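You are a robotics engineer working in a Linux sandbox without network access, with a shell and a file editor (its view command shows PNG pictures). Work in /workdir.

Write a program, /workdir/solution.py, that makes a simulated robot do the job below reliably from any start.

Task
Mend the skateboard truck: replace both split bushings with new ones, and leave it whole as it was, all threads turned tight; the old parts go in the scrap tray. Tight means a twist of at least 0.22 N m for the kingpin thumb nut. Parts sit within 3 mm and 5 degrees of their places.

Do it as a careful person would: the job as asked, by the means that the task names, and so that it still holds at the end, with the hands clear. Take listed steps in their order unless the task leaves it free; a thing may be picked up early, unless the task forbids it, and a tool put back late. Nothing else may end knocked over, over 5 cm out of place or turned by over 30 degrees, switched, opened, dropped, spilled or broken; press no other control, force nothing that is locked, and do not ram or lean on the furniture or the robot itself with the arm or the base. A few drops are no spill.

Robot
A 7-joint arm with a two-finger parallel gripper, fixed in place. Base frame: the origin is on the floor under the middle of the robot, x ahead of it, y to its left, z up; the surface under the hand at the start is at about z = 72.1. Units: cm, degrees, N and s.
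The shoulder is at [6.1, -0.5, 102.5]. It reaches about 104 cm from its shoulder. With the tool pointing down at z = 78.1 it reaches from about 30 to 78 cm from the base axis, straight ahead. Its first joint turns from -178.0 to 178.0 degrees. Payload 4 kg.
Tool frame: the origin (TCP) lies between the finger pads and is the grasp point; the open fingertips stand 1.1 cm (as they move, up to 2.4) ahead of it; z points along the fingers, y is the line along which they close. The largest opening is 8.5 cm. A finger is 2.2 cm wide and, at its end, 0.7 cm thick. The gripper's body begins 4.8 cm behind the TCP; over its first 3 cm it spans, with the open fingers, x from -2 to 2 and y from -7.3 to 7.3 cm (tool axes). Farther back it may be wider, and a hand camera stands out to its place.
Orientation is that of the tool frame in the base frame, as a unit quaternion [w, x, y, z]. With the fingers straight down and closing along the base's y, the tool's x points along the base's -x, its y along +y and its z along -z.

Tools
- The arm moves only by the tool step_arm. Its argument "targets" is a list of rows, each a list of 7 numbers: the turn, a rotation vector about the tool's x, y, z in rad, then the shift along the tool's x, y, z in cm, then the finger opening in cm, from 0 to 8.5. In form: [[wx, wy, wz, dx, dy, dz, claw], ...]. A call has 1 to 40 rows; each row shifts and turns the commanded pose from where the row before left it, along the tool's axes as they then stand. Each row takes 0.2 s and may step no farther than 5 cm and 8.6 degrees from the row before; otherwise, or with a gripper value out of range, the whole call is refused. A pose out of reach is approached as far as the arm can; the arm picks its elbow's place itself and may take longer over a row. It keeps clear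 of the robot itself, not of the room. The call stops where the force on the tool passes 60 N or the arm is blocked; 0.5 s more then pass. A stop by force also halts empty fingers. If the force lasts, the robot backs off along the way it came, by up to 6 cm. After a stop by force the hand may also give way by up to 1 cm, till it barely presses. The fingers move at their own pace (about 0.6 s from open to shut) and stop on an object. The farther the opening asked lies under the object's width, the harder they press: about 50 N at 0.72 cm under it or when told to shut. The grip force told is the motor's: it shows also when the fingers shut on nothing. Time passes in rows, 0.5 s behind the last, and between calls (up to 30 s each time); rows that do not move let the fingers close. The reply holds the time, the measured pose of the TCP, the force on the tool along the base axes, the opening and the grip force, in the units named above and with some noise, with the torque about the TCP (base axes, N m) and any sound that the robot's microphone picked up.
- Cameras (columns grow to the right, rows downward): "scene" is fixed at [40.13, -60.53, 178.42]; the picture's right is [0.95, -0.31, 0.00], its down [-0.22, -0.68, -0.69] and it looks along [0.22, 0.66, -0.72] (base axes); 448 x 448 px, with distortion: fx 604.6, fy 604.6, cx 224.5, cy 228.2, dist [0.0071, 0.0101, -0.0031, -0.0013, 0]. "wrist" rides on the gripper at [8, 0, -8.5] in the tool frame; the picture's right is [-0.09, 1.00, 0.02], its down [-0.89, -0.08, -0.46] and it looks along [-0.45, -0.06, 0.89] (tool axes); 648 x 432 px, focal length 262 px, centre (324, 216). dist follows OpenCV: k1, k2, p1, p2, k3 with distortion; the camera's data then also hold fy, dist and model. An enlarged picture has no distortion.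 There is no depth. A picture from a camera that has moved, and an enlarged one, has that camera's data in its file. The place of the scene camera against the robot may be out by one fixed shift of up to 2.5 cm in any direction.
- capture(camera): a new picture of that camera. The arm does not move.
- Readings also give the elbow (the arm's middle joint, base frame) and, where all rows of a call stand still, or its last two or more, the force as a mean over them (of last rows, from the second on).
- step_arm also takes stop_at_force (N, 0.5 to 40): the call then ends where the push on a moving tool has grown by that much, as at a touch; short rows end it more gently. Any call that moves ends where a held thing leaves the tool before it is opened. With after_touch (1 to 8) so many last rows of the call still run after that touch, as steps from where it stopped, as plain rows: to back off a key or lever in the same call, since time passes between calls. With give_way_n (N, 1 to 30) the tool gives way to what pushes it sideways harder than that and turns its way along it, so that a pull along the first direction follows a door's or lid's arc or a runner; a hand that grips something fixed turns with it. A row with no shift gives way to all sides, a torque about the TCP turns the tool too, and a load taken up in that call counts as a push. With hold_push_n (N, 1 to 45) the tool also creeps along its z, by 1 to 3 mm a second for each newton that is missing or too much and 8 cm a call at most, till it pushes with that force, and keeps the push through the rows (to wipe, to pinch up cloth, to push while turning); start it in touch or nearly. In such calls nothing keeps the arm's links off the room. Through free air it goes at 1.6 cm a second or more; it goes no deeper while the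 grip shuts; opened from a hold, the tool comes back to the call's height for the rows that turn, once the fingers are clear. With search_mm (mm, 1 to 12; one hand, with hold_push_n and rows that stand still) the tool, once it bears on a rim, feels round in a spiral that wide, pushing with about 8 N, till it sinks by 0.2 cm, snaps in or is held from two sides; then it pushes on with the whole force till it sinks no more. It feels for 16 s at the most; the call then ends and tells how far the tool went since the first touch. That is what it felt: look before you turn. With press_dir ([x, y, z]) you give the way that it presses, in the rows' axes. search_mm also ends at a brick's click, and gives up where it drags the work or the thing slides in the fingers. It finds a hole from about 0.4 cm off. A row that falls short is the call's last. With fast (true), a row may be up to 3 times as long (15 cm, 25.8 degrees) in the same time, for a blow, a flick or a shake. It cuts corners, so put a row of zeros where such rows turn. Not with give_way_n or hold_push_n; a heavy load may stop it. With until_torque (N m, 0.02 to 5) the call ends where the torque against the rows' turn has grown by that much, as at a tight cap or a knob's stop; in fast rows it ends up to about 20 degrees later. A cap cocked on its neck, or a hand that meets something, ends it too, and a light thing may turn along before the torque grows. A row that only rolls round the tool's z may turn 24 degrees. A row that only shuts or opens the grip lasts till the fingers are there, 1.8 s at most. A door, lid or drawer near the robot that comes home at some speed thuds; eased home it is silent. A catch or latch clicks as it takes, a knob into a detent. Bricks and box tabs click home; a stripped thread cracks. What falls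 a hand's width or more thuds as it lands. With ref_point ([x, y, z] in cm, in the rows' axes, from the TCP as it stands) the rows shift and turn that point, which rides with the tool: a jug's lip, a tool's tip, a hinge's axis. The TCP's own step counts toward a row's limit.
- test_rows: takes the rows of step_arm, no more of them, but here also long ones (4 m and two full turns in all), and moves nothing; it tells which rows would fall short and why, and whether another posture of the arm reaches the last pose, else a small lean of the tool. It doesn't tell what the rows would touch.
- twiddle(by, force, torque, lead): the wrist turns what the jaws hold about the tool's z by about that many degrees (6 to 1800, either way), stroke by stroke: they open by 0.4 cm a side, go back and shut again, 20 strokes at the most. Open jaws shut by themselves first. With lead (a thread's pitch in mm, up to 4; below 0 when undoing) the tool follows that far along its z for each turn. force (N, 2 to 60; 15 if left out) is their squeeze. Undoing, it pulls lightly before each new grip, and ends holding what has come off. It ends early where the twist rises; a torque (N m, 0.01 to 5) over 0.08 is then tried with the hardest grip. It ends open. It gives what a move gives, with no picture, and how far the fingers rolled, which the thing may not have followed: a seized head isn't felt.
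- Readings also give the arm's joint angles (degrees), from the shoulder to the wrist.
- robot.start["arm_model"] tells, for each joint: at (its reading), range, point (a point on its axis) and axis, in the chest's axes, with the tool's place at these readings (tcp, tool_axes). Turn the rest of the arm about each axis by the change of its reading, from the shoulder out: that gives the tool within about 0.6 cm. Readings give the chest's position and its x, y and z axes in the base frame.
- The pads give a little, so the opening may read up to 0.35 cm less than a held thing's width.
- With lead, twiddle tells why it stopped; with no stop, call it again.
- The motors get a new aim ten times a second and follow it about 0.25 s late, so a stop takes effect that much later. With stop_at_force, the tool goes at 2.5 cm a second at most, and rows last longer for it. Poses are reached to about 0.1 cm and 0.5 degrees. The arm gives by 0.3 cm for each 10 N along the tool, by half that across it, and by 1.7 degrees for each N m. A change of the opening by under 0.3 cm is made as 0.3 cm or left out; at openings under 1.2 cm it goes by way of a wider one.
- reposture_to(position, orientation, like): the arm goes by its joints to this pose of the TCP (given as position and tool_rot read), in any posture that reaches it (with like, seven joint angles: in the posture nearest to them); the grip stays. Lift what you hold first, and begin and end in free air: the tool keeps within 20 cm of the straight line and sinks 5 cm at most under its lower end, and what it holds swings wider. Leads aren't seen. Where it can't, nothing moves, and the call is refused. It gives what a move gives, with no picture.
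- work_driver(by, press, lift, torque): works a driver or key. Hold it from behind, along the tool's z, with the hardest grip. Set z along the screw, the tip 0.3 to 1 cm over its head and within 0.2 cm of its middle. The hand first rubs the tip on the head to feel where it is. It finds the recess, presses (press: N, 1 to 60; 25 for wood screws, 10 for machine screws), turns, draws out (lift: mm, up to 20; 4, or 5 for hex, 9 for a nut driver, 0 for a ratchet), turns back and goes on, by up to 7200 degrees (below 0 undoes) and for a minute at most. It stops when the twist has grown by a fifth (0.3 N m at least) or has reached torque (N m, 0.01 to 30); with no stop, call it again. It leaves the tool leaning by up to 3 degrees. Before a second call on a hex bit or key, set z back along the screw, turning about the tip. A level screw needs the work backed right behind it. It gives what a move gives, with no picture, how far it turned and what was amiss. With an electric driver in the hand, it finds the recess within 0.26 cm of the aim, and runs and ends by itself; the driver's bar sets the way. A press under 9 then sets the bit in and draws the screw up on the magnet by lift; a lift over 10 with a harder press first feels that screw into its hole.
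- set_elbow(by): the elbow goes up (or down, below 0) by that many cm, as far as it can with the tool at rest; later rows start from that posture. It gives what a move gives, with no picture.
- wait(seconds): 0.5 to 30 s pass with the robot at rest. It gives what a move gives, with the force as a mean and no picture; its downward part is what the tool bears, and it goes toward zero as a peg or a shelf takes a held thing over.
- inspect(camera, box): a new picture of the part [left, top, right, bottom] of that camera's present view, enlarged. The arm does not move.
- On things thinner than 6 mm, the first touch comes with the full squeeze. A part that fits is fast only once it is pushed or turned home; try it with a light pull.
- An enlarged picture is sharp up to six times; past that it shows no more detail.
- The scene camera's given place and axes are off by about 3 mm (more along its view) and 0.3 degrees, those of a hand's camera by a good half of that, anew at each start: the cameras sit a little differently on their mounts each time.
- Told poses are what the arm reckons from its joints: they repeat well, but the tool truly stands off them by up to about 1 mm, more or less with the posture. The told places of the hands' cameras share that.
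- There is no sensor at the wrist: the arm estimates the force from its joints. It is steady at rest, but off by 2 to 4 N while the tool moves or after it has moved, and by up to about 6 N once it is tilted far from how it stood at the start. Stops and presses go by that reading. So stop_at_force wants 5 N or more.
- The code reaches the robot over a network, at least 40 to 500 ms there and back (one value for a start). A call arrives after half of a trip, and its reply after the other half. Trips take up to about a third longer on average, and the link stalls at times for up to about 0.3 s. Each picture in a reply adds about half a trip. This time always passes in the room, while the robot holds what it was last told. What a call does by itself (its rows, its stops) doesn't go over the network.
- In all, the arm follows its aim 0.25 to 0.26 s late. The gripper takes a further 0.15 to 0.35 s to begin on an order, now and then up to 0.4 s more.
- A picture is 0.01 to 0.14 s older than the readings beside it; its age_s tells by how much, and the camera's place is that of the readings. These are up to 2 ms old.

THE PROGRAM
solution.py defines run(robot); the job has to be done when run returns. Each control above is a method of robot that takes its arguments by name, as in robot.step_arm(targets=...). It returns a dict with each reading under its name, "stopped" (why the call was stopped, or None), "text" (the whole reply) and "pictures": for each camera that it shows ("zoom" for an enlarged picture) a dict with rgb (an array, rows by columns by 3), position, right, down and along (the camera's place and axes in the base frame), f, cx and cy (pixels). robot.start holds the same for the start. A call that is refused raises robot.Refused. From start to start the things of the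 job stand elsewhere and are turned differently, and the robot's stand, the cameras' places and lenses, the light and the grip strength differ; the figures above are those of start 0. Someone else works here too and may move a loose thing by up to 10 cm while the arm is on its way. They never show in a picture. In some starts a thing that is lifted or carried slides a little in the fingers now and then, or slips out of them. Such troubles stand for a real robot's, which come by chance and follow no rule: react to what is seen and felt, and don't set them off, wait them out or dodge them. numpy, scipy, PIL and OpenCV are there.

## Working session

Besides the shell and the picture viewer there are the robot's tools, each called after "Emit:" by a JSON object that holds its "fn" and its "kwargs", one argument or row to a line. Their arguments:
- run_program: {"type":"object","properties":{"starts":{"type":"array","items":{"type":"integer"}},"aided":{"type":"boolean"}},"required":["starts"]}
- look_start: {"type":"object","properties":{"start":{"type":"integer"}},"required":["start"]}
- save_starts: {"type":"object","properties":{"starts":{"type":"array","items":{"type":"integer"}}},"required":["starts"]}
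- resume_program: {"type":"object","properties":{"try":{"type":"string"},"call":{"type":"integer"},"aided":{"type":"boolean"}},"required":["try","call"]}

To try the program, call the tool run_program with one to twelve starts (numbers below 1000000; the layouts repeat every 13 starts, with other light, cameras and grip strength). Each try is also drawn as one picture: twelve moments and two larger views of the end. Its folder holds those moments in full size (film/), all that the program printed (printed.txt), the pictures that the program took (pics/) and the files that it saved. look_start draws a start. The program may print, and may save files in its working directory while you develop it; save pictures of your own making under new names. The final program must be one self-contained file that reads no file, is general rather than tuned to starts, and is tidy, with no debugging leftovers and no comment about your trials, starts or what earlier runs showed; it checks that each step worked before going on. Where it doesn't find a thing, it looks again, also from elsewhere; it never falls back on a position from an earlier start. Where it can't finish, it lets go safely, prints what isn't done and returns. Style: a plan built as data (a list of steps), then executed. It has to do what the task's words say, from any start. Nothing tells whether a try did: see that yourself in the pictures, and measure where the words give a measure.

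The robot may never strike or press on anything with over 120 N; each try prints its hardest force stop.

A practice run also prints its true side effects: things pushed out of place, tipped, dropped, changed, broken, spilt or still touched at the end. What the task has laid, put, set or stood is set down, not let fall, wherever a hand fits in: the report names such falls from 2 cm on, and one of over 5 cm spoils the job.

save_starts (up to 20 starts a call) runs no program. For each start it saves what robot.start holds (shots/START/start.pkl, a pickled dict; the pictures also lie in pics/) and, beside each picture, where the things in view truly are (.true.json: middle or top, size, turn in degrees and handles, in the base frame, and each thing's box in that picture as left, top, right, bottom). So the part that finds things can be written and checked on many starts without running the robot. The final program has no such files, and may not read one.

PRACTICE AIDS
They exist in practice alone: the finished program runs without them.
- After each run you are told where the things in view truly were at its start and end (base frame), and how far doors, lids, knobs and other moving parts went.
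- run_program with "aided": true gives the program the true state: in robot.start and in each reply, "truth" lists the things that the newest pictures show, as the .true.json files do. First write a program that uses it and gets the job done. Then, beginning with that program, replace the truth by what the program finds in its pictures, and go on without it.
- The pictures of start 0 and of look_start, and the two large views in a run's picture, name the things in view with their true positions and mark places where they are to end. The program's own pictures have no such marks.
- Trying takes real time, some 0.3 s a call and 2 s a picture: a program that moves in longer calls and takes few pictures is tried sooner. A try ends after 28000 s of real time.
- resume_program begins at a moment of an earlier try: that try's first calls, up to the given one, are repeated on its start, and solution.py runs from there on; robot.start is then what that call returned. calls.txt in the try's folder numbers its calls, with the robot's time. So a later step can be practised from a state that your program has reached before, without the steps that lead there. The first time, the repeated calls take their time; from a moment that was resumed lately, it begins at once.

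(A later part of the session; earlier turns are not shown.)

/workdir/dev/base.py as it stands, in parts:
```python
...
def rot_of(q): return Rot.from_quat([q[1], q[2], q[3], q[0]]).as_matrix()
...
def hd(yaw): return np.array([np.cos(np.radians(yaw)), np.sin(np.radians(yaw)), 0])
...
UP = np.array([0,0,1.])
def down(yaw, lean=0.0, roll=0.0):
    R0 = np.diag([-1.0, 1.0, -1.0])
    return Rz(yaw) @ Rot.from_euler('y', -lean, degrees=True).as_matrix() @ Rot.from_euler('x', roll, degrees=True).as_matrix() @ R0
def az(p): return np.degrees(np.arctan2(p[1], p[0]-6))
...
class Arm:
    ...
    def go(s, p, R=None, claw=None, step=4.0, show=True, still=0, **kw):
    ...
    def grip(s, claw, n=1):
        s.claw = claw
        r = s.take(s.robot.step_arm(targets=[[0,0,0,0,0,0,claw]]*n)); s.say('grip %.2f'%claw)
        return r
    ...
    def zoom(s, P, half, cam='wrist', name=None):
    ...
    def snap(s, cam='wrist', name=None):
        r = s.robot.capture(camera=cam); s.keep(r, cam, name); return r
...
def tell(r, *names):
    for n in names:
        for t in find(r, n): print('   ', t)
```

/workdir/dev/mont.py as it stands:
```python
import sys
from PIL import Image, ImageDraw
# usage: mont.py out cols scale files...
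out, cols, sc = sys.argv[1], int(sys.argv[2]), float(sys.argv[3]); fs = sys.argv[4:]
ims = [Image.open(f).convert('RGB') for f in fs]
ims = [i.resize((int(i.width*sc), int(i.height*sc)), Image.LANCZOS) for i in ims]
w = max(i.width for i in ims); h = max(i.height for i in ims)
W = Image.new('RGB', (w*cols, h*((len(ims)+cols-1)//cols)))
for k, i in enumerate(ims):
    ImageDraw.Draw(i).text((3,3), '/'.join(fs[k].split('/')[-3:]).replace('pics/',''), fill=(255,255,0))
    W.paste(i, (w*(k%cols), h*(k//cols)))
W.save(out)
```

View /tmp/a.png

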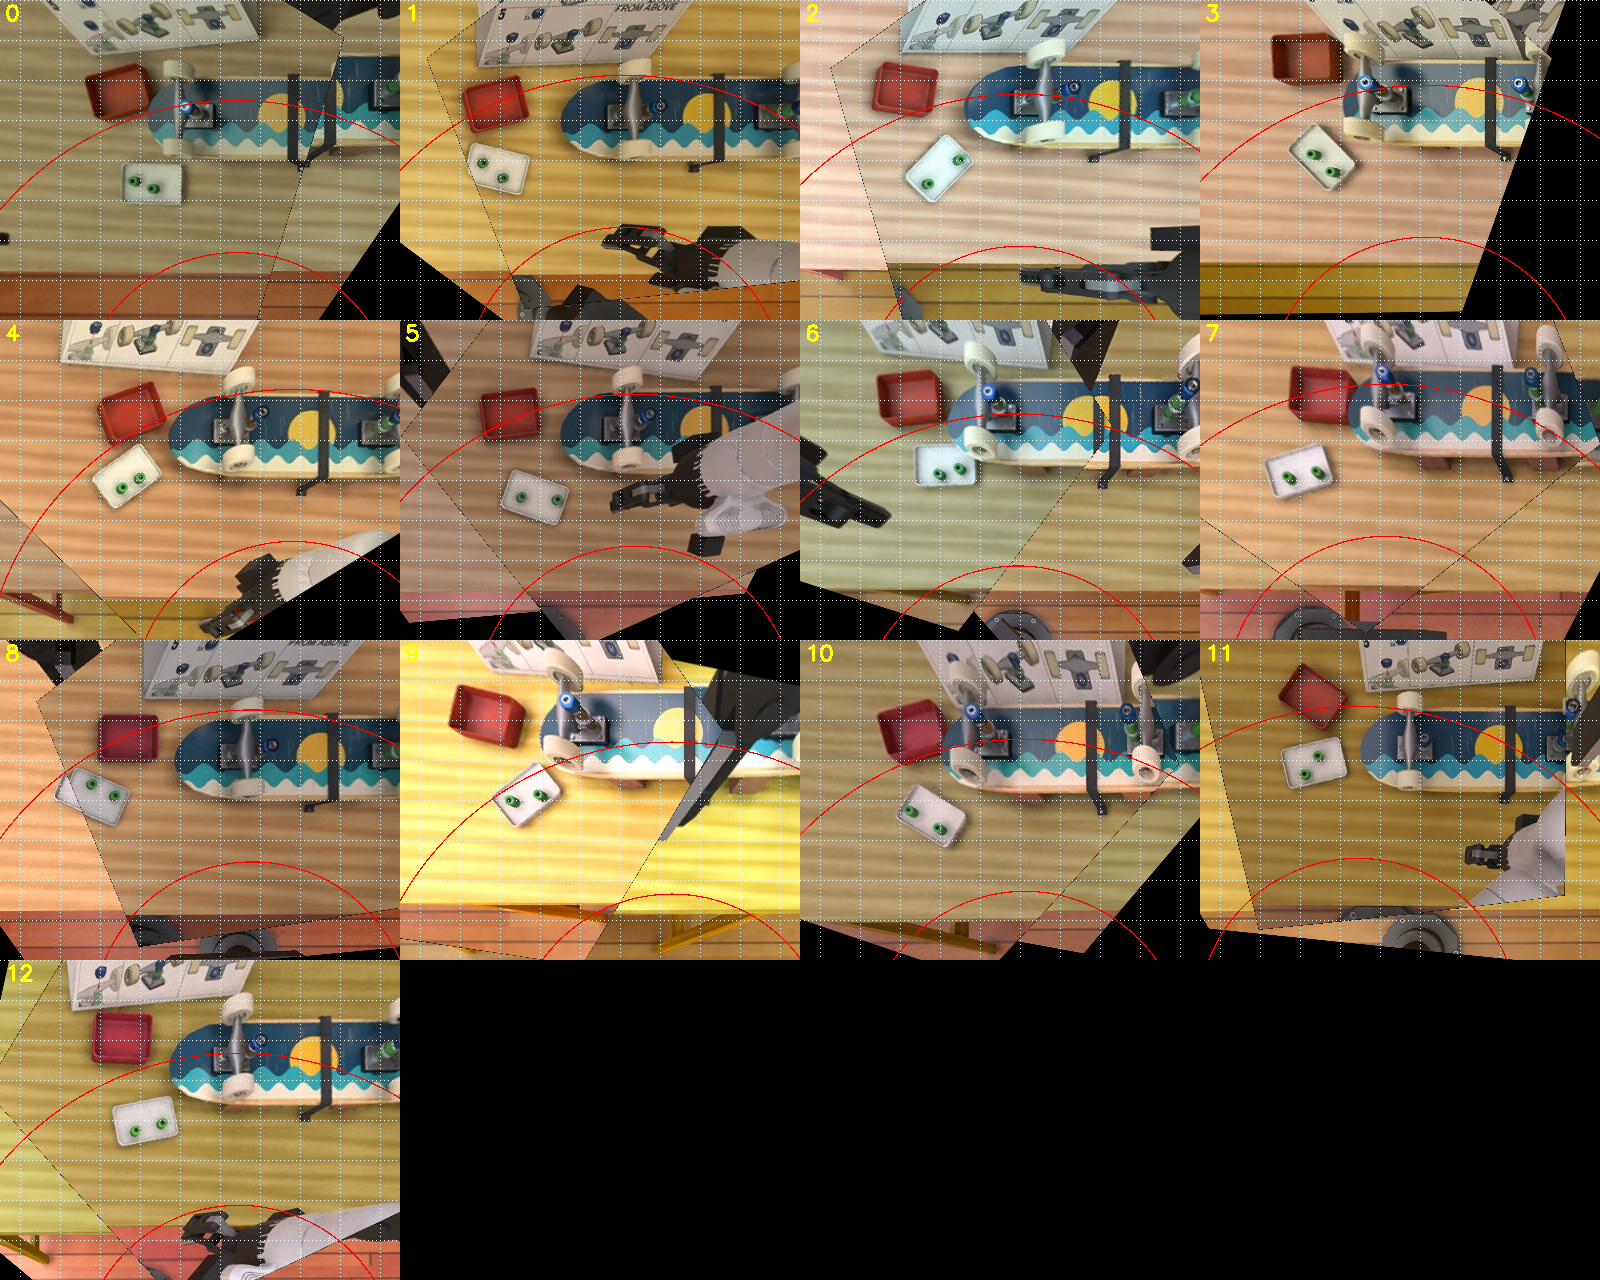

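```bash
cd /workdir; cat runs/007_start0/calls.txt | tail -8; cat dev/base.py - > solution.py <<'E'

def run(robot):
    a = Arm(robot)
    K = np.array([73.1,2.9,72.1]); yaw = 89; ey = hd(yaw); ex = hd(yaw-90)
    def P(x,y,z): return K + x*ex + y*ey + z*UP
    a.go(a.p + 3*UP)
    a.go(a.p, down(yaw), still=2)
    a.zoom(a.p - 2.5*UP, 3.5, name='nut_over_pin')
    a.zoom(a.p - 3*UP, 5, 'scene', name='s_nut')
    a.go(P(-20,-16,19)); a.go(P(-20,-16,4.5))
    a.go(P(-20,-16,2.5), stop_at_force=6, step=0.15)
    a.grip(5)
    a.go(a.p + 4*UP, still=2); tell(a.zoom(P(-20,-16,1), 2.5, name='nut_table'), 'nut')
    a.go(P(-20,-16,19)); a.go(P(0,0,19), claw=3.8, still=2)
    a.zoom(P(0,0,11.5), 2.5, name='pin_upper')
    a.go(P(0,0,13.0), still=2); a.grip(1.9, 2)
    a.zoom(P(0,0,11.5), 2.5, name='upper_gripped')
    a.go(P(0,0,13.5), step=0.2, still=2)
    a.go(P(0,0,17), step=0.5, still=2)
    a.zoom(a.p - 2.5*UP, 3, name='upper_lifted')
    a.go(P(0,0,20))
    S = np.array([80.8,26.8,72.5]); h = az(S)
    Q = S - 1.5*hd(h) + 2.5*hd(h+90)
    R = down(h+180, -25)
    a.go(Q + 20*UP - 2*R[:,2], R)
    a.go(Q + 3*UP - 2*R[:,2], R)
    a.snap(name='over_scrap')
    a.go(Q + 0*UP - 2*R[:,2], R, stop_at_force=6, step=0.2)
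    a.grip(3.8)
    a.go(a.p - 6*R[:,2])
    tell(a.snap(name='in_scrap'), 'split')
    a.go(Q + 20*UP - 8*hd(h), R)
    for i,(y,lean,x,yy,z) in enumerate([(yaw,0,0,3,19),(yaw+90,0,0,3,19),(yaw+90,-25,-1,3,19),(yaw+180,0,0,3,19),(yaw+180,40,0,12,15),(yaw+135,20,3,8,19),(yaw+240,20,-5,8,19),(yaw,40,0,-6,15),(yaw-50,20,-5,-3,19)]):
        a.go(P(0,3,22), down(y,0), claw=8.5, show=False)
        a.go(P(x,yy,z), down(y,lean), still=3)
        a.snap(name='hw%d'%i); a.zoom(P(0,2.5,10.5), 5, name='hz%d'%i)
    a.go(P(0,3,22), down(yaw+90))
E
```

```text
22 136.0 s twiddle
23 207.0 s twiddle
24 207.3 s capture
25 207.9 s inspect
26 244.2 s twiddle
27 244.5 s inspect
28 245.0 s capture
29 245.6 s inspect
```

Emit:
{"fn": "resume_program", "kwargs": {
  "try": "007_start0",
  "call": 26,
  "aided": true
}}

```text
start 0: the program ran to its end; ended at 359 s after 67 calls; force stops 0; side effects: none; picture: runs/008_start0/film.png
truly, at the start (base frame, cm): barrel bushing middle [58.9, 24.2, 73.2], turned 16.0 degrees; wheeled truck hanger middle [73.2, 5.1, 82.7], turned -91.0 degrees; barrel bushing middle [57.0, 19.6, 73.2], turned -124.0 degrees; kingpin thumb nut middle [73.1, 2.9, 84.7], turned -91.0 degrees; split bushing middle [73.1, 2.9, 83.1], turned -91.0 degrees; scrap tray inside top [80.8, 26.8, 72.5], turned -75.0 degrees; spares tray middle [58.2, 20.1, 72.7], turned -93.0 degrees
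truly, at the end (base frame, cm): barrel bushing middle [58.9, 24.2, 73.2], turned 16.0 degrees; wheeled truck hanger middle [73.2, 5.1, 82.7], turned -91.0 degrees; barrel bushing middle [57.0, 19.6, 73.2], turned -124.0 degrees; kingpin thumb nut middle [51.7, -13.2, 73.1], turned 43.0 degrees; split bushing middle [73.1, 2.9, 81.1], turned -91.0 degrees; split bushing middle [78.9, 28.6, 73.2], turned 19.0 degrees; scrap tray inside top [80.8, 26.9, 72.5], turned -75.0 degrees; spares tray middle [58.2, 20.1, 72.7], turned -93.0 degrees; scrap tray middle [80.8, 26.9, 73.6], turned -75.0 degrees; truck leaflet middle [101.9, 14.5, 85.4], turned -85.0 degrees
aw -160.8 tilt [  8.43 -23.52] F [1.1, -0.8, 0.7] T [0.01, 0.51, 0.01] gap 3.84 0.1 J [21, 42, -2, 72, 4, 41, -6] None []
go err [-0.022 -0.06   0.1  ] 0.39 t 301.3 p [73.13  5.84 91.2 ] yaw 89.4 tilt [-0.16  0.  ] F [0.5, 1.0, 0.9] T [-0.02, 0.56, 0.0] gap 8.51 0.0 J [10, 59, 20, 35, -17, 87, -90] None ['mean force: [0.33, 0.98, 0.5]']
go err [-0.002  0.    -0.13 ] 0.56 t 307.2 p [73.15  5.9  90.97] yaw 178.6 tilt [ 0.23 -0.35] F [0.9, -0.2, -1.4] T [0.18, 0.45, 0.16] gap 8.51 0.1 J [6, 58, 6, 36, -5, 85, -4] None ['mean force: [0.81, -0.05, -1.81]']
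go err [-0.013  0.053 -0.09 ] 0.19 t 312.0 p [72.14  5.97 91.01] yaw 179.2 tilt [ -0.41 -25.07] F [0.3, 0.3, 0.5] T [0.03, 0.34, -0.01] gap 8.51 0.0 J [10, 39, 7, 82, -2, 34, -5] None ['mean force: [0.3, 0.07, 0.24]']
go err [-0.012 -0.02  -0.07 ] 0.16 t 318.7 p [73.14  5.88 91.03] yaw -91.0 tilt [ 0.16 -0.  ] F [0.6, 0.6, 1.4] T [0.09, 0.58, 0.32] gap 8.51 0.1 J [1, 60, -14, 35, 12, 86, 80] None ['mean force: [0.8, 0.65, 0.65]']
go err [-0.159 -2.998  2.19 ] 12.70 t 322.9 p [73.15 11.9  89.29] yaw -90.9 tilt [-27.31   0.05] F [-0.4, 0.0, -0.5] T [-0.01, 0.34, 0.21] gap 8.51 0.0 J [21, 78, 2, 3, 25, 108, 75] None ['out of reach, approached as far as the arm can: row 5 (row 5: joint 4 at its end (1 is at the shoulder); short by 1.8 cm and 6.0 degrees)']
go err [-2.339 -3.666  2.26 ] 15.24 t 328.2 p [73.9   7.18 93.36] yaw -136.4 tilt [-3.43  3.32] F [0.3, 1.6, 0.1] T [-0.27, 0.45, 0.01] gap 8.51 0.0 J [7, 72, -4, 2, 8, 109, 37] None ['out of reach, approached as far as the arm can: row 1 (row 1: joint 4 at its end (1 is at the shoulder); short by 0.6 cm and 2.0 degrees)']
go err [-0.03  -0.016  0.05 ] 0.26 t 335.1 p [68.21 10.97 91.15] yaw -31.2 tilt [-10.43 -17.18] F [1.0, -0.6, 1.3] T [0.35, 0.64, -0.02] gap 8.51 0.0 J [13, 41, -7, 76, 25, 52, 117] None ['mean force: [0.93, -0.55, 0.91]']
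go err [ 0.035  0.059 -0.01 ] 0.48 t 346.3 p [73.03 -3.04 87.09] yaw 89.5 tilt [40.12 -0.43] F [0.1, -1.4, -0.2] T [0.28, 0.36, 0.04] gap 8.51 0.1 J [-16, 71, 16, 30, -52, 97, -66] None ['mean force: [0.18, -1.69, -0.39]']
go err [-0.048 -0.068  0.   ] 0.25 t 353.2 p [68.   -0.08 91.1 ] yaw 39.0 tilt [ 12.79 -15.39] F [0.8, -0.7, -0.6] T [0.2, 0.51, 0.33] gap 8.51 0.1 J [10, 42, 32, 80, -44, 58, -106] None ['mean force: [1.07, -0.84, -0.61]']
go err [ 0.068  0.03  -0.02 ] 0.23 t 359.2 p [73.22  5.93 94.08] yaw 179.2 tilt [0.   0.11] F [-0.7, 0.6, 0.9] T [-0.15, 0.24, 0.13] gap 8.51 0.1 J [7, 59, 11, 30, -9, 92, -3] None []
```

```bash
cd /workdir/runs/008_start0; head -22 printed.txt | cut -c1-260; python3 /workdir/dev/mont.py /tmp/a.png 3 0.8 nut_over_pin.png s_nut.png nut_table.png pin_upper.png upper_gripped.png upper_lifted.png over_scrap.png in_scrap.png hw1.png; python3 /workdir/dev/mont.py /tmp/b.png 3 0.9 hz?.png
```

```text
go err [ 0.05 -0.02 -0.01] 0.11 t 245.2 p [73.18  2.93 91.63] yaw -10.4 tilt [-0.02 -0.23] F [0.8, -0.6, 0.1] T [0.15, 0.44, 0.33] gap 3.19 50.3 J [-4, 60, -26, 35, 22, 88, 159] None []
go err [ 0.02 -0.01  0.01] 0.44 t 253.1 p [73.2   2.92 91.64] yaw 89.4 tilt [ 0.08 -0.24] F [1.4, 0.9, 0.3] T [0.12, 0.55, 0.03] gap 3.19 49.8 J [7, 58, 16, 36, -13, 87, -88] None ['mean force: [1.24, 1.1, 0.27]']
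go err [-0.154  0.039  0.2  ] 0.51 t 257.6 p [ 52.67 -12.71  91.3 ] yaw 88.9 tilt [ 0.08 -0.08] F [-0.3, 1.5, 0.1] T [-0.14, 0.33, 0.04] gap 0.0 39.6 J [-4, 31, 17, 91, -10, 59, -67] stopped in row 7: the held thing left the tool; the commanded pose is now the
go err [-0.024  0.039 -0.03 ] 0.23 t 259.3 p [ 52.8  -12.71  76.57] yaw 89.0 tilt [0.08 0.08] F [1.1, 0.8, 2.1] T [-0.02, 0.51, 0.29] gap 0.0 39.6 J [-7, 45, 13, 99, -15, 38, -62] None []
go err [-0.014  0.009  1.85 ] 0.20 t 261.2 p [ 52.81 -12.74  76.45] yaw 88.9 tilt [ 0.16 -0.  ] F [0.3, -0.2, 2.6] T [0.06, 0.55, 0.34] gap 0.0 40.2 J [-7, 45, 13, 99, -15, 38, -62] stopped in row 5: the force on the tool changed by as much as was asked; the c
grip 5.00 t 262.9 p [ 52.83 -12.72  76.4 ] yaw 89.0 tilt [ 0.16 -0.  ] F [0.8, -0.5, 1.6] T [0.08, 0.52, 0.35] gap 5.05 0.1 J [-7, 45, 13, 99, -15, 38, -62] None ['mean force: [0.68, -0.28, 1.79]']
go err [ 0.02 -0.02  0.03] 0.20 t 264.3 p [ 52.85 -12.74  80.43] yaw 88.9 tilt [ 0.08 -0.08] F [1.9, 1.0, 0.1] T [-0.16, 0.58, 0.29] gap 5.05 0.0 J [-6, 41, 15, 98, -14, 44, -63] None ['mean force: [1.49, 0.94, 0.73]']
    {'name': 'kingpin thumb nut', 'centre': [51.7, -13.2, 73.1], 'size': [3.2, 3.2, 1.9], 'yaw': 43.0, 'tilt': 0, 'foot_top_z': [72.1, 74.0]}
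go err [-0.024 -0.021  0.07 ] 0.20 t 266.4 p [ 52.8  -12.77  91.17] yaw 89.0 tilt [-0.   -0.16] F [1.4, 1.3, -0.3] T [-0.15, 0.5, 0.17] gap 5.05 0.1 J [-4, 31, 18, 91, -11, 59, -66] None []
go err [ 0.03  0.02 -0.04] 0.28 t 269.1 p [73.13  2.92 91.06] yaw 88.9 tilt [ 0.16 -0.  ] F [1.9, -0.3, 0.7] T [0.1, 0.71, 0.3] gap 3.84 0.0 J [7, 58, 17, 37, -15, 86, -88] None ['mean force: [2.33, -0.07, 0.63]']
go err [ 0.03 -0.02  0.01] 0.00 t 271.2 p [73.13  2.88 85.11] yaw 88.9 tilt [ 0.16 -0.  ] F [0.9, -0.3, 0.0] T [0.09, 0.49, 0.25] gap 3.84 0.0 J [8, 60, 17, 43, -15, 78, -87] None ['mean force: [0.98, -0.33, -0.22]']
grip 1.90 t 272.9 p [73.14  2.87 85.14] yaw 88.9 tilt [ 0.08 -0.08] F [0.7, -0.9, 1.8] T [0.17, 0.41, 0.24] gap 2.28 19.4 J [8, 60, 17, 43, -15, 78, -87] None ['mean force: [0.85, -0.58, 0.61]']
go err [ 0.02 -0.03 -0.05] 0.11 t 275.2 p [73.12  2.87 85.55] yaw 88.9 tilt [ 0.16 -0.  ] F [1.7, 0.1, 0.1] T [0.08, 0.51, 0.06] gap 2.28 19.7 J [8, 60, 17, 43, -15, 78, -87] None ['mean force: [1.85, 0.13, 0.12]']
go err [ 0.    0.02 -0.02] 0.00 t 278.1 p [73.1   2.92 89.08] yaw 88.9 tilt [ 0.16 -0.  ] F [2.1, -0.9, 0.6] T [0.18, 0.78, 0.1] gap 2.28 19.9 J [7, 59, 17, 40, -15, 83, -88] None ['mean force: [1.91, -1.0, 0.68]']
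go err [-0.1  -0.03 -0.07] 0.16 t 279.6 p [73.    2.87 92.03] yaw 88.9 tilt [0. 0.] F [1.0, 0.5, -0.3] T [0.02, 0.57, 0.17] gap 2.28 19.7 J [7, 58, 17, 36, -14, 87, -88] None []
go err [0.041 0.038 0.087] 0.40 t 283.9 p [77.79 28.4  94.4 ] yaw -160.3 tilt [  8.81 -23.69] F [0.6, -0.8, -0.1] T [0.04, 0.3, 0.24] gap 2.28 19.4 J [21, 52, -3, 49, 4, 54, -4] None []
go err [ 0.011 -0.102  0.007] 0.17 t 285.9 p [77.76 28.26 77.32] yaw -160.2 tilt [  8.35 -23.63] F [-0.1, 0.1, -0.7] T [0.03, 0.25, 0.12] gap 2.28 19.5 J [21, 62, -2, 59, 4, 33, -5] None []
go err [ 0.001 -0.022  1.187] 0.25 t 290.0 p [77.75 28.34 75.5 ] yaw -160.1 tilt [  8.35 -23.5 ] F [0.8, 0.0, 0.8] T [0.2, 0.56, 0.11] gap 2.28 19.6 J [21, 64, -2, 59, 4, 32, -5] stopped in row 14: the force on the tool changed by as much as was asked; the com
grip 3.80 t 291.4 p [77.73 28.33 75.49] yaw -160.1 tilt [  8.35 -23.5 ] F [0.5, -0.2, -0.1] T [0.18, 0.56, 0.11] gap 3.84 0.1 J [21, 64, -2, 60, 4, 32, -5] None ['mean force: [0.47, -0.19, 0.04]']
go err [-0.043  0.005 -0.068] 0.21 t 292.8 p [75.3  27.48 80.86] yaw -160.2 tilt [  8.47 -23.63] F [1.0, -0.1, -1.0] T [0.12, 0.35, 0.12] gap 3.84 0.0 J [21, 56, -2, 66, 4, 32, -5] None []
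    {'name': 'split bushing', 'centre': [73.1, 2.9, 81.1], 'size': [2.4, 2.3, 1.4], 'yaw': -91.0, 'tilt': 0, 'foot_top_z': [80.4, 81.8]}
    {'name': 'split bushing', 'centre': [78.9, 28.6, 73.2], 'size': [2.4, 2.3, 1.4], 'yaw': 19.0, 'tilt': 0, 'foot_top_z': [72.5, 73.9]}
```

View /tmp/a.png

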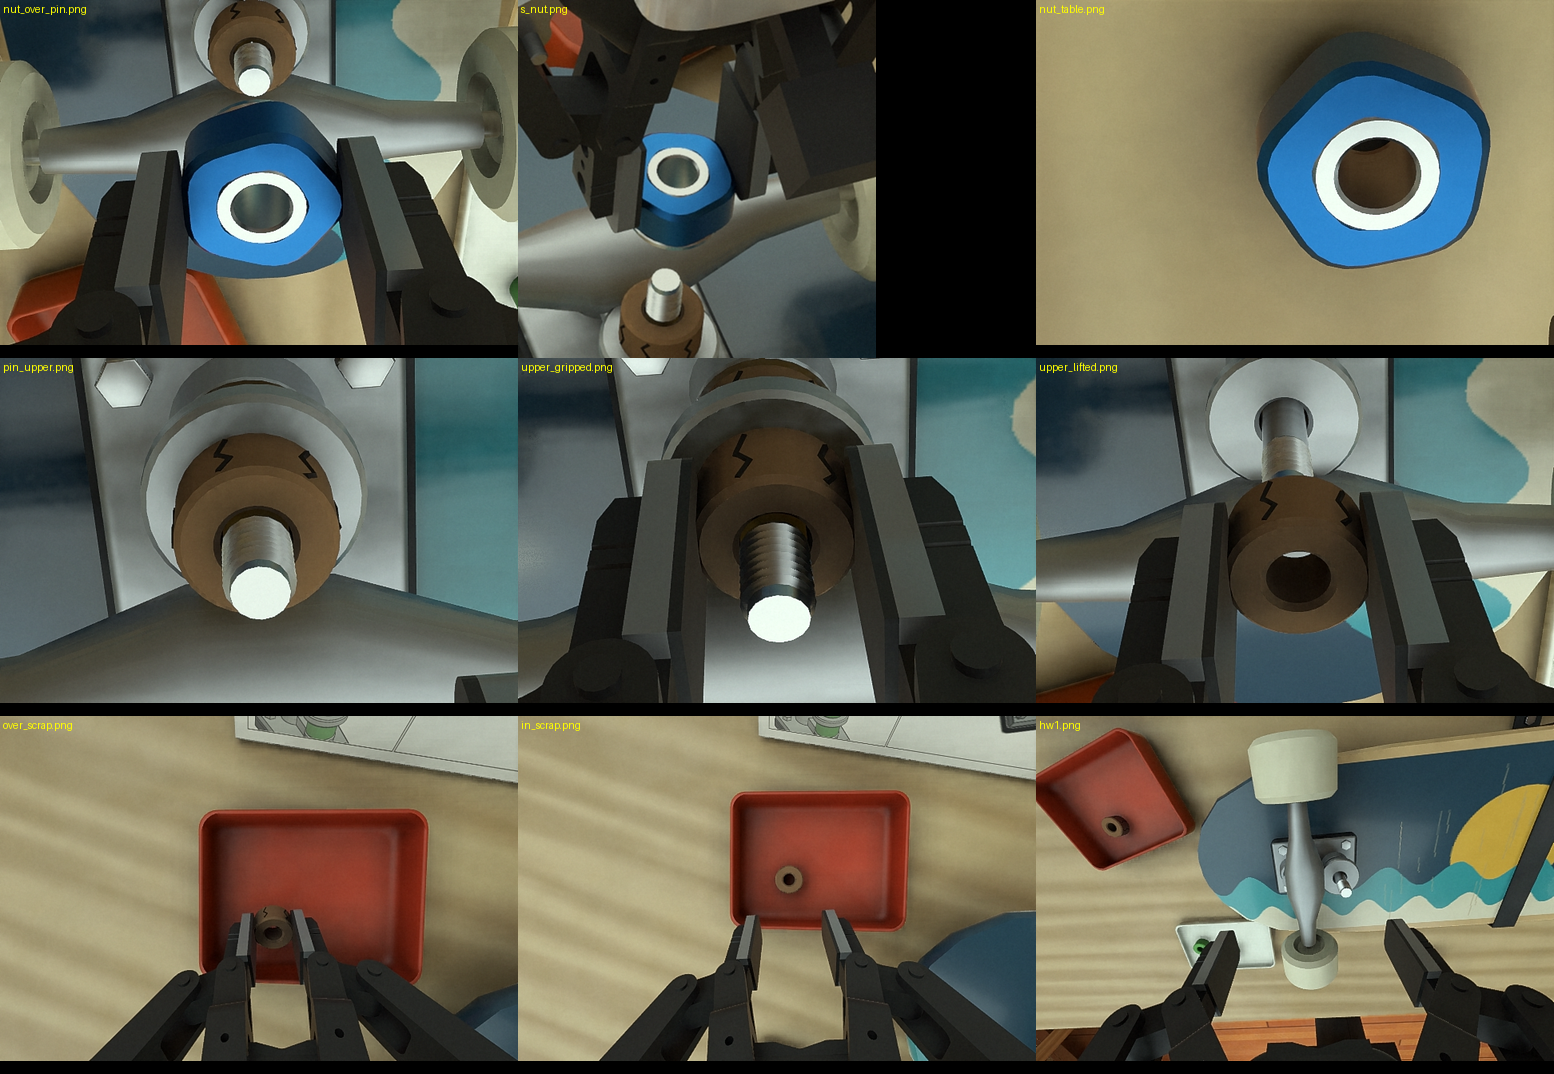

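View /tmp/b.png

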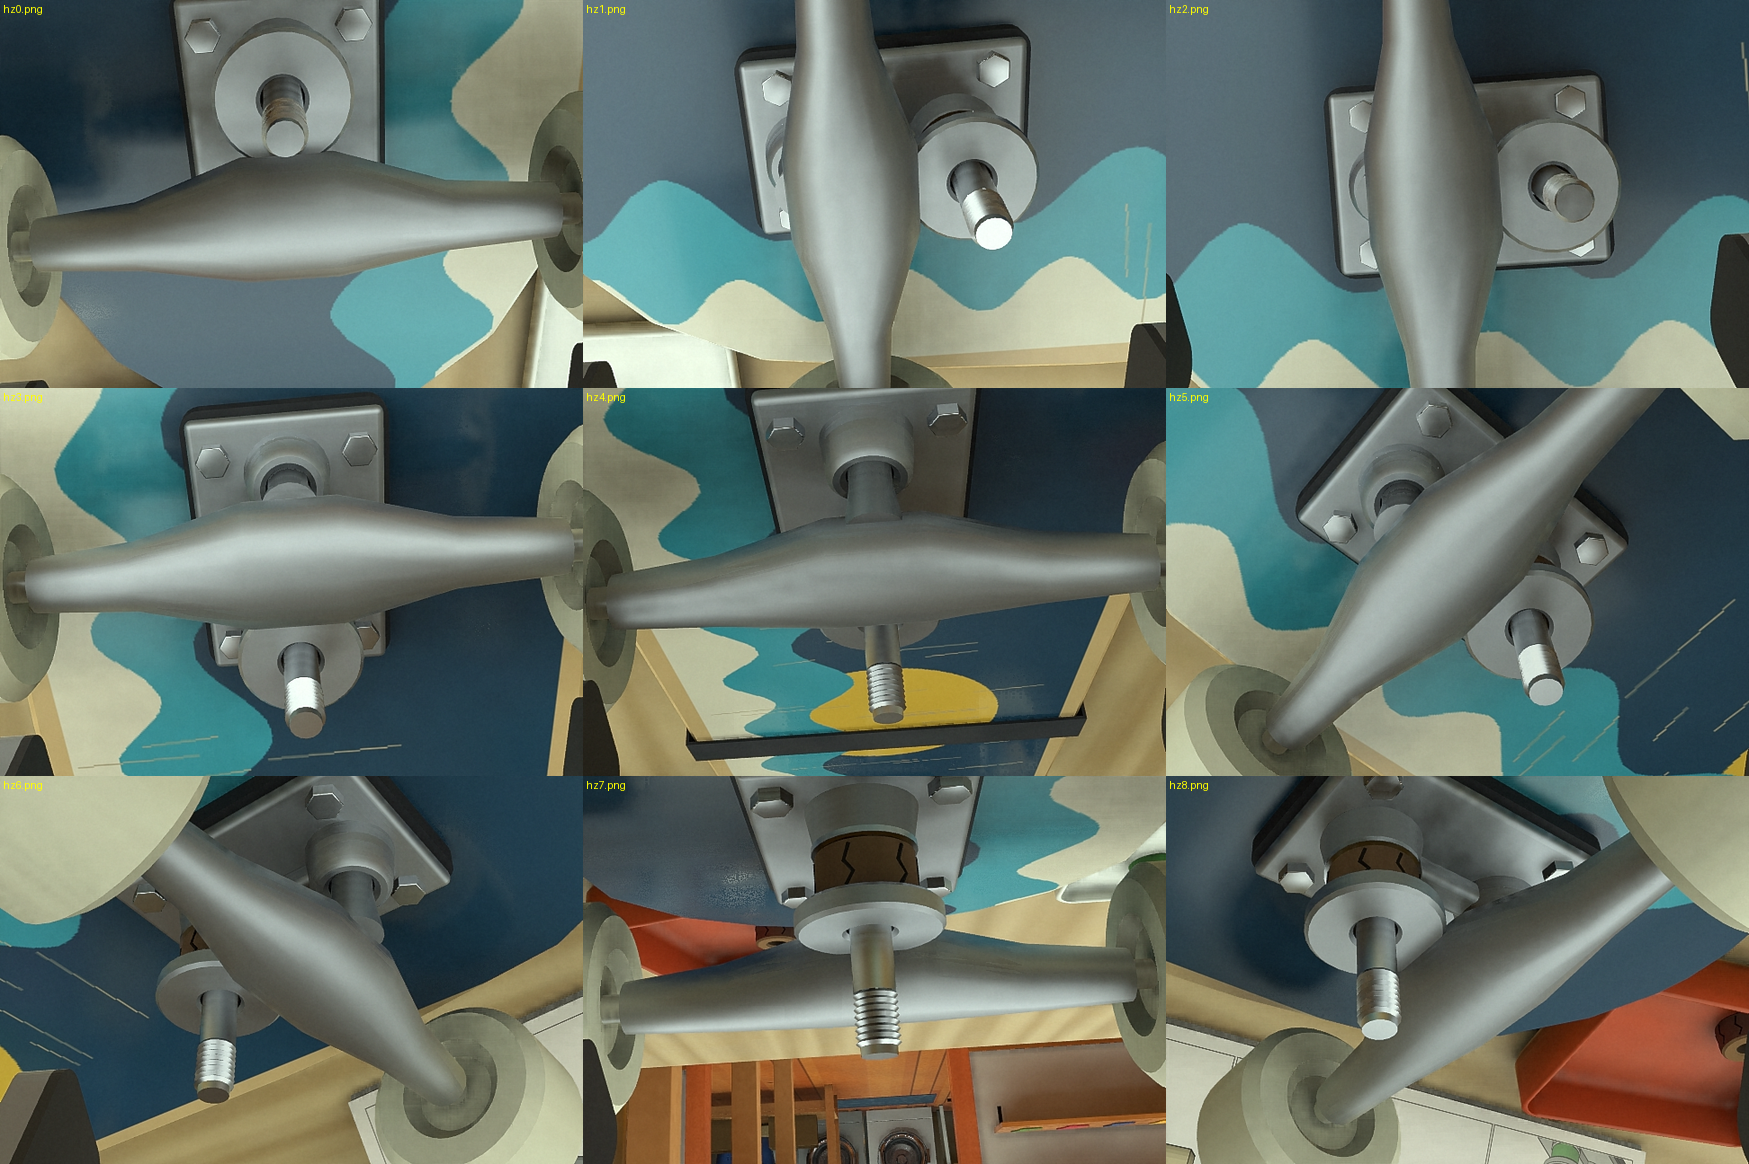

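```bash
cd /workdir; mkdir -p data; for r in 005 008; do mkdir -p data/$r; cp runs/${r}_start0/*.pkl data/$r/; done; cat > dev/vis.py <<'E'
import numpy as np, cv2, pickle, sys
sys.path.insert(0,'/workdir/dev')
from base import *
def load(f): 
    d=pickle.load(open(f,'rb')); pic=d['pic']; pic['p']=np.array(d['p']); pic['R']=rot_of(d['q']); pic['truth']=d.get('truth'); return pic
def proj(pic,P):
    d=P-pic['position']; z=d@pic['along']
    return np.stack([pic['cx']+pic['f']*(d@pic['right'])/z, pic['cy']+pic['f']*(d@pic['down'])/z],-1)
def ortho(pic,o,e1,e2,half,n=500,grid=0.5):
    V,U=np.mgrid[0:n,0:n]; s=2*half/n
    P=o+((U-n/2)*s)[...,None]*e1+((n/2-V)*s)[...,None]*e2
    uv=proj(pic,P).astype(np.float32); im=cv2.remap(pic['rgb'],uv[...,0],uv[...,1],cv2.INTER_CUBIC)
    for g in np.arange(-np.floor(half/grid),np.floor(half/grid)+.1):
        k=int(round(n/2+g*grid/s))
        if 0<=k<n: c=(255,0,0) if g==0 else (255,255,0) if g%2==0 else (255,255,255); im[k,::5]=c; im[::5,k]=c
    return im
def save(tiles,cols,f='/tmp/a.png'):
    h=max(t.shape[0] for t in tiles); w=max(t.shape[1] for t in tiles)
    tiles=[np.pad(t,((0,h-t.shape[0]),(0,w-t.shape[1]),(0,0))) for t in tiles]
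    tiles=tiles+[tiles[0]*0]*(-len(tiles)%cols)
    cv2.imwrite(f,np.vstack([np.hstack(tiles[k:k+cols]) for k in range(0,len(tiles),cols)])[...,::-1])
E
python3 - <<'E'
import sys; sys.path.insert(0,'dev')
from vis import *
ey=hd(89); ex=hd(-1); K=np.array([73.1,2.9,0])
t=[ortho(load(f'data/005/z0{i}.pkl'),K+85.7*UP,ex,ey,2) for i in (1,2,3)]
t.append(ortho(load('data/005/z05.pkl'),K+83*UP,ex,UP,3.5))
t.append(ortho(load('data/008/hz7.pkl'),K+83*UP,ex,UP,3.5))
t.append(ortho(load('data/008/hz2.pkl'),K+83*UP+2*ey,ex,ey,5))
save(t,3)
E
```

```text
(no output)
```

View /tmp/a.png

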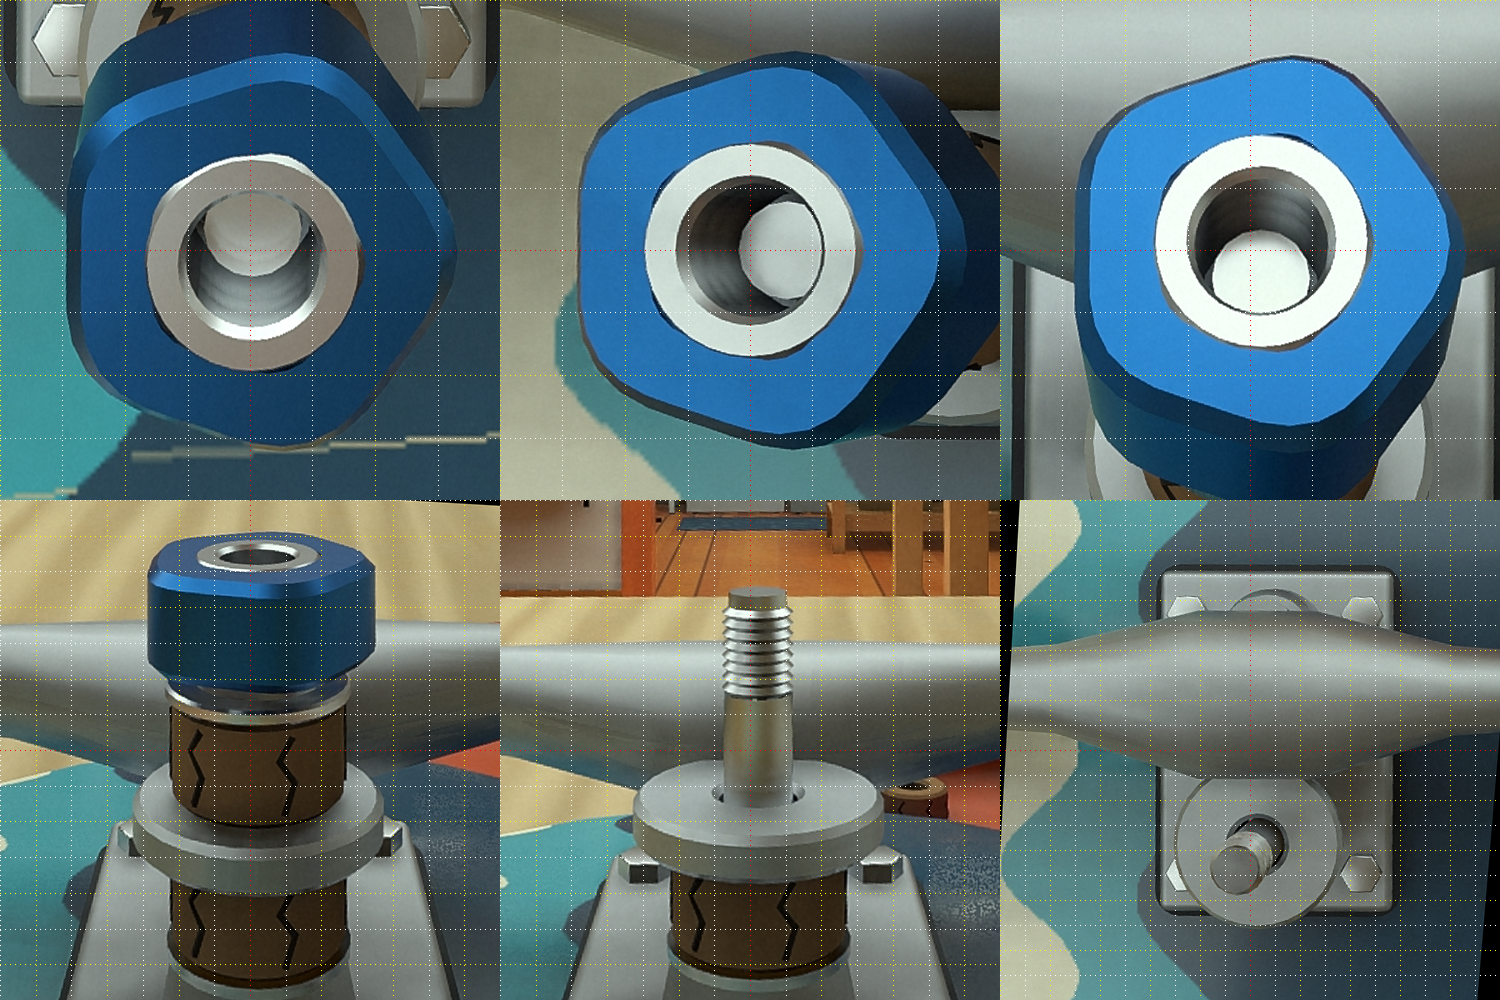

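```bash
cd /workdir; cat runs/008_start0/calls.txt | tail -2; cat dev/base.py - > solution.py <<'E'

def run(robot):
    a = Arm(robot)
    K = np.array([73.15,2.9,72.1]); yaw = 89; ey = hd(yaw); ex = hd(yaw-90)
    def P(x,y,z): return K + x*ex + y*ey + z*UP
    R = down(yaw+90)
    for x,z,c in [(-5.5,12.9,4.2),(-4.2,12.9,4.2),(-3,12.9,4.2),(-3,13.7,4.2),(-3,12.0,4.2),(-1.9,14.2,4.2),(-1.9,13.7,4.2),(-1.9,12.85,4.2)]:
        a.go(P(x,3.5,16), R, claw=c, show=False)
        a.go(P(x,3.5,z), R, stop_at_force=6, step=0.4, still=2)
        a.grip(0, 2)
        if x==-1.9 and z<13: break
        a.grip(c)
    a.snap(name='g_w'); a.zoom(P(0,2,10.5), 4, name='g_z'); a.zoom(P(0,2,12), 6, 'scene', name='g_s')
    a.go(a.p + 1*UP, step=0.2, still=2)
    a.go(a.p + 4*UP, step=0.4, still=2)
    tell(a.snap(name='l_w'), 'hanger', 'split'); a.zoom(P(0,2,15.5), 4, name='l_z'); a.zoom(P(0,2,15), 7, 'scene', name='l_s')
    a.go(P(-23,0,19), R, step=1.5)
    tell(a.snap(name='c_w'), 'hanger')
    R = down(yaw+180)
    a.go(P(-23,0,19), R, step=1.5)
    tell(a.zoom(a.p-2*UP, 9, 'scene', name='c_s'), 'hanger')
    a.go(P(-23,0,7), R, step=1.5, still=2)
    a.go(P(-23,0,4), R, step=0.1, stop_at_force=6)
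    tell(a.snap(name='t_w'), 'hanger')
    a.grip(5, 5)
    tell(a.snap(name='r_w'), 'hanger')
    a.go(a.p + 8*UP, step=0.5, still=5)
    tell(a.snap(name='r2_w'), 'hanger')
    a.zoom(P(-23,0,2), 9, 'scene', name='r_s')
E
```

```text
92 354.1 s inspect
93 359.2 s step_arm
```

Emit:
{"fn": "resume_program", "kwargs": {
  "try": "008_start0",
  "call": 93,
  "aided": true
}}

```text
start 0: the program ran to its end; ended at 454 s after 53 calls; force stops 0; side effects: none; picture: runs/009_start0/film.png
truly, at the start (base frame, cm): barrel bushing middle [58.9, 24.2, 73.2], turned 16.0 degrees; wheeled truck hanger middle [73.2, 5.1, 82.7], turned -91.0 degrees; barrel bushing middle [57.0, 19.6, 73.2], turned -124.0 degrees; kingpin thumb nut middle [73.1, 2.9, 84.7], turned -91.0 degrees; split bushing middle [73.1, 2.9, 83.1], turned -91.0 degrees; scrap tray inside top [80.8, 26.8, 72.5], turned -75.0 degrees; spares tray middle [58.2, 20.1, 72.7], turned -93.0 degrees
truly, at the end (base frame, cm): barrel bushing middle [58.9, 24.2, 73.2], turned 16.0 degrees; wheeled truck hanger middle [76.5, 28.1, 76.6], turned 26.0 degrees; barrel bushing middle [57.0, 19.6, 73.2], turned -124.0 degrees; kingpin thumb nut middle [52.8, -12.6, 73.1], turned 77.0 degrees; split bushing middle [73.1, 2.9, 81.1], turned -91.0 degrees; split bushing middle [72.4, 26.9, 72.8], turned -15.0 degrees; spares tray middle [58.2, 20.1, 72.7], turned -93.0 degrees; scrap tray middle [79.5, 25.9, 73.6], turned -79.0 degrees
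 90. ] yaw 178.9 tilt [-0.11  0.  ] F [0.9, 1.3, 0.5] T [-0.11, 0.58, -0.04] gap 0.0 32.5 J [8, 55, 7, 45, -6, 80, -4] None ['mean force: [0.71, 1.24, 0.65]']
    {'name': 'wheeled truck hanger', 'centre': [76.5, 28.1, 76.6], 'size': [7.8, 20.8, 6.2], 'yaw': 26.0, 'tilt': 12, 'foot_top_z': [71.6, 81.7]}
    {'name': 'split bushing', 'centre': [73.1, 2.9, 81.1], 'size': [2.4, 2.3, 1.4], 'yaw': -91.0, 'tilt': 0, 'foot_top_z': [80.4, 81.8]}
    {'name': 'split bushing', 'centre': [72.4, 26.9, 72.8], 'size': [2.4, 2.3, 1.4], 'yaw': -15.0, 'tilt': 0, 'foot_top_z': [72.1, 73.5]}
go err [-0.074  0.009 -0.03 ] 0.19 t 429.6 p [50.08  3.31 91.07] yaw 178.9 tilt [-0.   -0.11] F [1.3, 1.6, -0.6] T [-0.15, 0.57, -0.15] gap 0.0 31.8 J [10, 26, 9, 100, -5, 55, -1] None []
    {'name': 'wheeled truck hanger', 'centre': [76.5, 28.1, 76.6], 'size': [7.8, 20.8, 6.2], 'yaw': 26.0, 'tilt': 12, 'foot_top_z': [71.6, 81.7]}
go err [-0.034  0.009 -0.05 ] 0.37 t 433.4 p [50.12  3.31 91.05] yaw -90.6 tilt [-0.08  0.08] F [0.0, 1.7, 2.1] T [-0.08, 0.55, 0.12] gap 0.0 32.1 J [-6, 27, -14, 98, 8, 55, 78] None []
    {'name': 'wheeled truck hanger', 'centre': [76.5, 28.1, 76.6], 'size': [7.8, 20.8, 6.2], 'yaw': 26.0, 'tilt': 12, 'foot_top_z': [71.6, 81.7]}
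go err [0.026 0.039 0.01 ] 0.27 t 436.8 p [50.18  3.34 79.11] yaw -91.1 tilt [-0.16  0.16] F [0.7, 1.3, 2.0] T [-0.13, 0.67, 0.13] gap 0.0 32.3 J [-4, 39, -11, 106, 12, 37, 74] None ['mean force: [0.94, 1.21, 1.48]']
go err [ 0.036 -0.041 -0.14 ] 0.39 t 443.8 p [50.19  3.26 75.96] yaw -91.1 tilt [ 0.16 -0.33] F [0.6, -0.4, 0.9] T [0.04, 0.24, 0.2] gap 0.0 32.4 J [-3, 42, -10, 107, 13, 31, 73] None []
    {'name': 'wheeled truck hanger', 'centre': [76.5, 28.1, 76.6], 'size': [7.8, 20.8, 6.2], 'yaw': 26.0, 'tilt': 12, 'foot_top_z': [71.6, 81.7]}
grip 5.00 t 446.9 p [50.23  3.28 76.01] yaw -91.1 tilt [ 0.16 -0.49] F [0.5, 0.1, 0.9] T [0.04, 0.19, 0.28] gap 4.98 0.0 J [-3, 42, -10, 107, 13, 31, 73] None ['mean force: [0.49, 0.09, 0.91]']
    {'name': 'wheeled truck hanger', 'centre': [76.5, 28.1, 76.6], 'size': [7.8, 20.8, 6.2], 'yaw': 26.0, 'tilt': 12, 'foot_top_z': [71.6, 81.7]}
go err [-0.06  0.   -0.03] 0.11 t 452.4 p [50.17  3.28 83.98] yaw -91.1 tilt [ 0.24 -0.41] F [1.3, 0.9, 0.0] T [-0.14, 0.45, 0.03] gap 4.98 0.0 J [-5, 33, -12, 104, 10, 43, 76] None ['mean force: [1.19, 0.92, -0.03]']
    {'name': 'wheeled truck hanger', 'centre': [76.5, 28.1, 76.6], 'size': [7.8, 20.8, 6.2], 'yaw': 26.0, 'tilt': 12, 'foot_top_z': [71.6, 81.7]}
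```

```bash
cd /workdir/runs/009_start0; head -26 printed.txt | sed 's/yaw.*F \[/F [/; s/J \[[^]]*\]//' | cut -c1-200; python3 /workdir/dev/mont.py /tmp/a.png 3 0.8 g_w.png g_z.png g_s.png l_w.png l_z.png l_s.png
```

```text
go err [ 0.078  0.025 -0.1  ] 0.29 t 362.2 p [67.79  6.52 84.9 ] F [0.9, -0.6, 2.1] T [0.14, 0.6, 0.26] gap 4.14 0.1  None ['mean force: [0.98, -0.67, 1.92]']
grip 0.00 t 364.1 p [67.79  6.53 84.92] F [1.0, -0.5, 1.9] T [0.12, 0.6, 0.27] gap 0.0 40.1  None ['mean force: [0.97, -0.66, 2.02]']
grip 4.20 t 365.7 p [67.79  6.53 84.92] F [1.0, -0.7, 2.1] T [0.14, 0.63, 0.26] gap 4.26 0.1  None ['mean force: [0.97, -0.66, 2.05]']
go err [0.008 0.037 0.06 ] 0.12 t 369.6 p [69.02  6.51 85.06] F [1.0, 1.0, -0.3] T [0.03, 0.59, 0.05] gap 4.26 0.0  None ['mean force: [1.01, 1.06, -0.28]']
grip 0.00 t 371.3 p [69.03  6.52 85.08] F [1.0, 1.1, -0.3] T [0.03, 0.6, 0.05] gap 0.0 38.5  None ['mean force: [1.0, 1.04, -0.2]']
grip 4.20 t 373.3 p [69.03  6.52 85.08] F [1.0, 1.0, -0.1] T [0.03, 0.6, 0.05] gap 4.26 0.1  None ['mean force: [1.01, 1.04, -0.21]']
go err [-0.022 -0.002 -0.01 ] 0.03 t 377.4 p [70.19  6.45 84.99] F [0.6, -0.1, -0.3] T [0.26, 0.37, 0.17] gap 4.26 0.1  None ['mean force: [0.5, -0.04, -0.3]']
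grip 0.00 t 379.6 p [70.18  6.45 84.98] F [0.6, -0.1, -0.3] T [0.26, 0.37, 0.18] gap 0.0 40.2  None ['mean force: [0.56, -0.11, -0.3]']
grip 4.20 t 381.2 p [70.18  6.45 84.98] F [0.5, 0.0, -0.2] T [0.24, 0.36, 0.17] gap 4.26 0.0  None ['mean force: [0.53, -0.14, -0.3]']
go err [-0.042 -0.032 -0.07 ] 0.03 t 384.9 p [70.17  6.42 85.73] F [0.9, -0.1, -1.2] T [0.24, 0.44, 0.24] gap 4.26 0.1  None ['mean force: [1.05, -0.09, -1.25]']
grip 0.00 t 386.7 p [70.17  6.42 85.74] F [1.1, -0.2, -1.3] T [0.25, 0.46, 0.23] gap 0.0 40.1  None ['mean force: [0.98, -0.1, -1.24]']
grip 4.20 t 388.4 p [70.17  6.42 85.74] F [0.9, -0.2, -1.3] T [0.26, 0.44, 0.23] gap 4.26 0.1  None ['mean force: [0.99, -0.09, -1.23]']
go err [-0.002  0.008 -0.02 ] 0.03 t 392.9 p [70.21  6.46 84.08] F [2.8, -1.1, 0.3] T [0.23, 0.81, 0.26] gap 4.26 0.0  None ['mean force: [2.65, -1.02, 0.07]']
grip 0.00 t 394.7 p [70.21  6.45 84.11] F [2.9, -1.2, 0.1] T [0.27, 0.92, 0.32] gap 0.0 28.0  None ['mean force: [2.84, -1.19, 0.18]']
grip 4.20 t 396.3 p [70.21  6.45 84.11] F [2.8, -1.2, 0.2] T [0.28, 0.9, 0.33] gap 4.14 0.0  None ['mean force: [2.9, -1.21, 0.18]']
go err [ 0.069  0.037 -0.02 ] 0.19 t 399.9 p [71.38  6.47 86.28] F [2.2, -0.4, -0.9] T [0.19, 0.69, 0.45] gap 4.14 0.1  None ['mean force: [2.22, -0.52, -0.97]']
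grip 0.00 t 401.7 p [71.4   6.47 86.32] F [2.3, -0.5, -1.0] T [0.2, 0.71, 0.44] gap 0.0 39.6  None ['mean force: [2.17, -0.5, -0.88]']
grip 4.20 t 403.4 p [71.4   6.47 86.32] F [2.2, -0.5, -0.9] T [0.2, 0.68, 0.44] gap 4.14 0.1  None ['mean force: [2.18, -0.51, -0.89]']
go err [ 0.019 -0.013  0.11 ] 0.44 t 406.9 p [71.33  6.42 85.91] F [1.3, -0.6, 0.4] T [0.08, 0.57, 0.1] gap 4.14 0.1  None ['mean force: [1.29, -0.55, 0.46]']
grip 0.00 t 408.6 p [71.35  6.42 85.94] F [1.3, -0.5, 0.7] T [0.07, 0.57, 0.09] gap 0.0 39.9  None ['mean force: [1.31, -0.6, 0.56]']
grip 4.20 t 410.4 p [71.34  6.42 85.94] F [1.3, -0.6, 0.6] T [0.09, 0.57, 0.1] gap 4.22 0.1  None ['mean force: [1.34, -0.58, 0.57]']
go err [-0.001 -0.003  0.03 ] 0.19 t 414.4 p [71.31  6.43 84.98] F [1.8, 0.4, -0.7] T [0.09, 0.7, 0.24] gap 4.22 0.1  None ['mean force: [1.73, 0.23, -1.01]']
grip 0.00 t 416.1 p [71.32  6.43 85.  ] F [1.6, 0.4, -0.7] T [0.09, 0.68, 0.24] gap 0.0 32.4  None ['mean force: [1.69, 0.39, -0.92]']
go err [-0.03 -0.02 -0.04] 0.00 t 420.9 p [71.29  6.41 85.96] F [1.0, 0.0, -0.2] T [0.11, 0.73, 0.04] gap 0.0 32.5  None ['mean force: [0.96, -0.03, -0.21]']
go err [ 0.01 -0.01  0.04] 0.00 t 424.2 p [71.3  6.4 90. ] F [0.9, 1.3, 0.5] T [-0.11, 0.58, -0.04] gap 0.0 32.5  None ['mean force: [0.71, 1.24, 0.65]']
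    {'name': 'wheeled truck hanger', 'centre': [76.5, 28.1, 76.6], 'size': [7.8, 20.8, 6.2], 'yaw': 26.0, 'tilt': 12, 'foot_top_z': [71.6, 81.7]}
```

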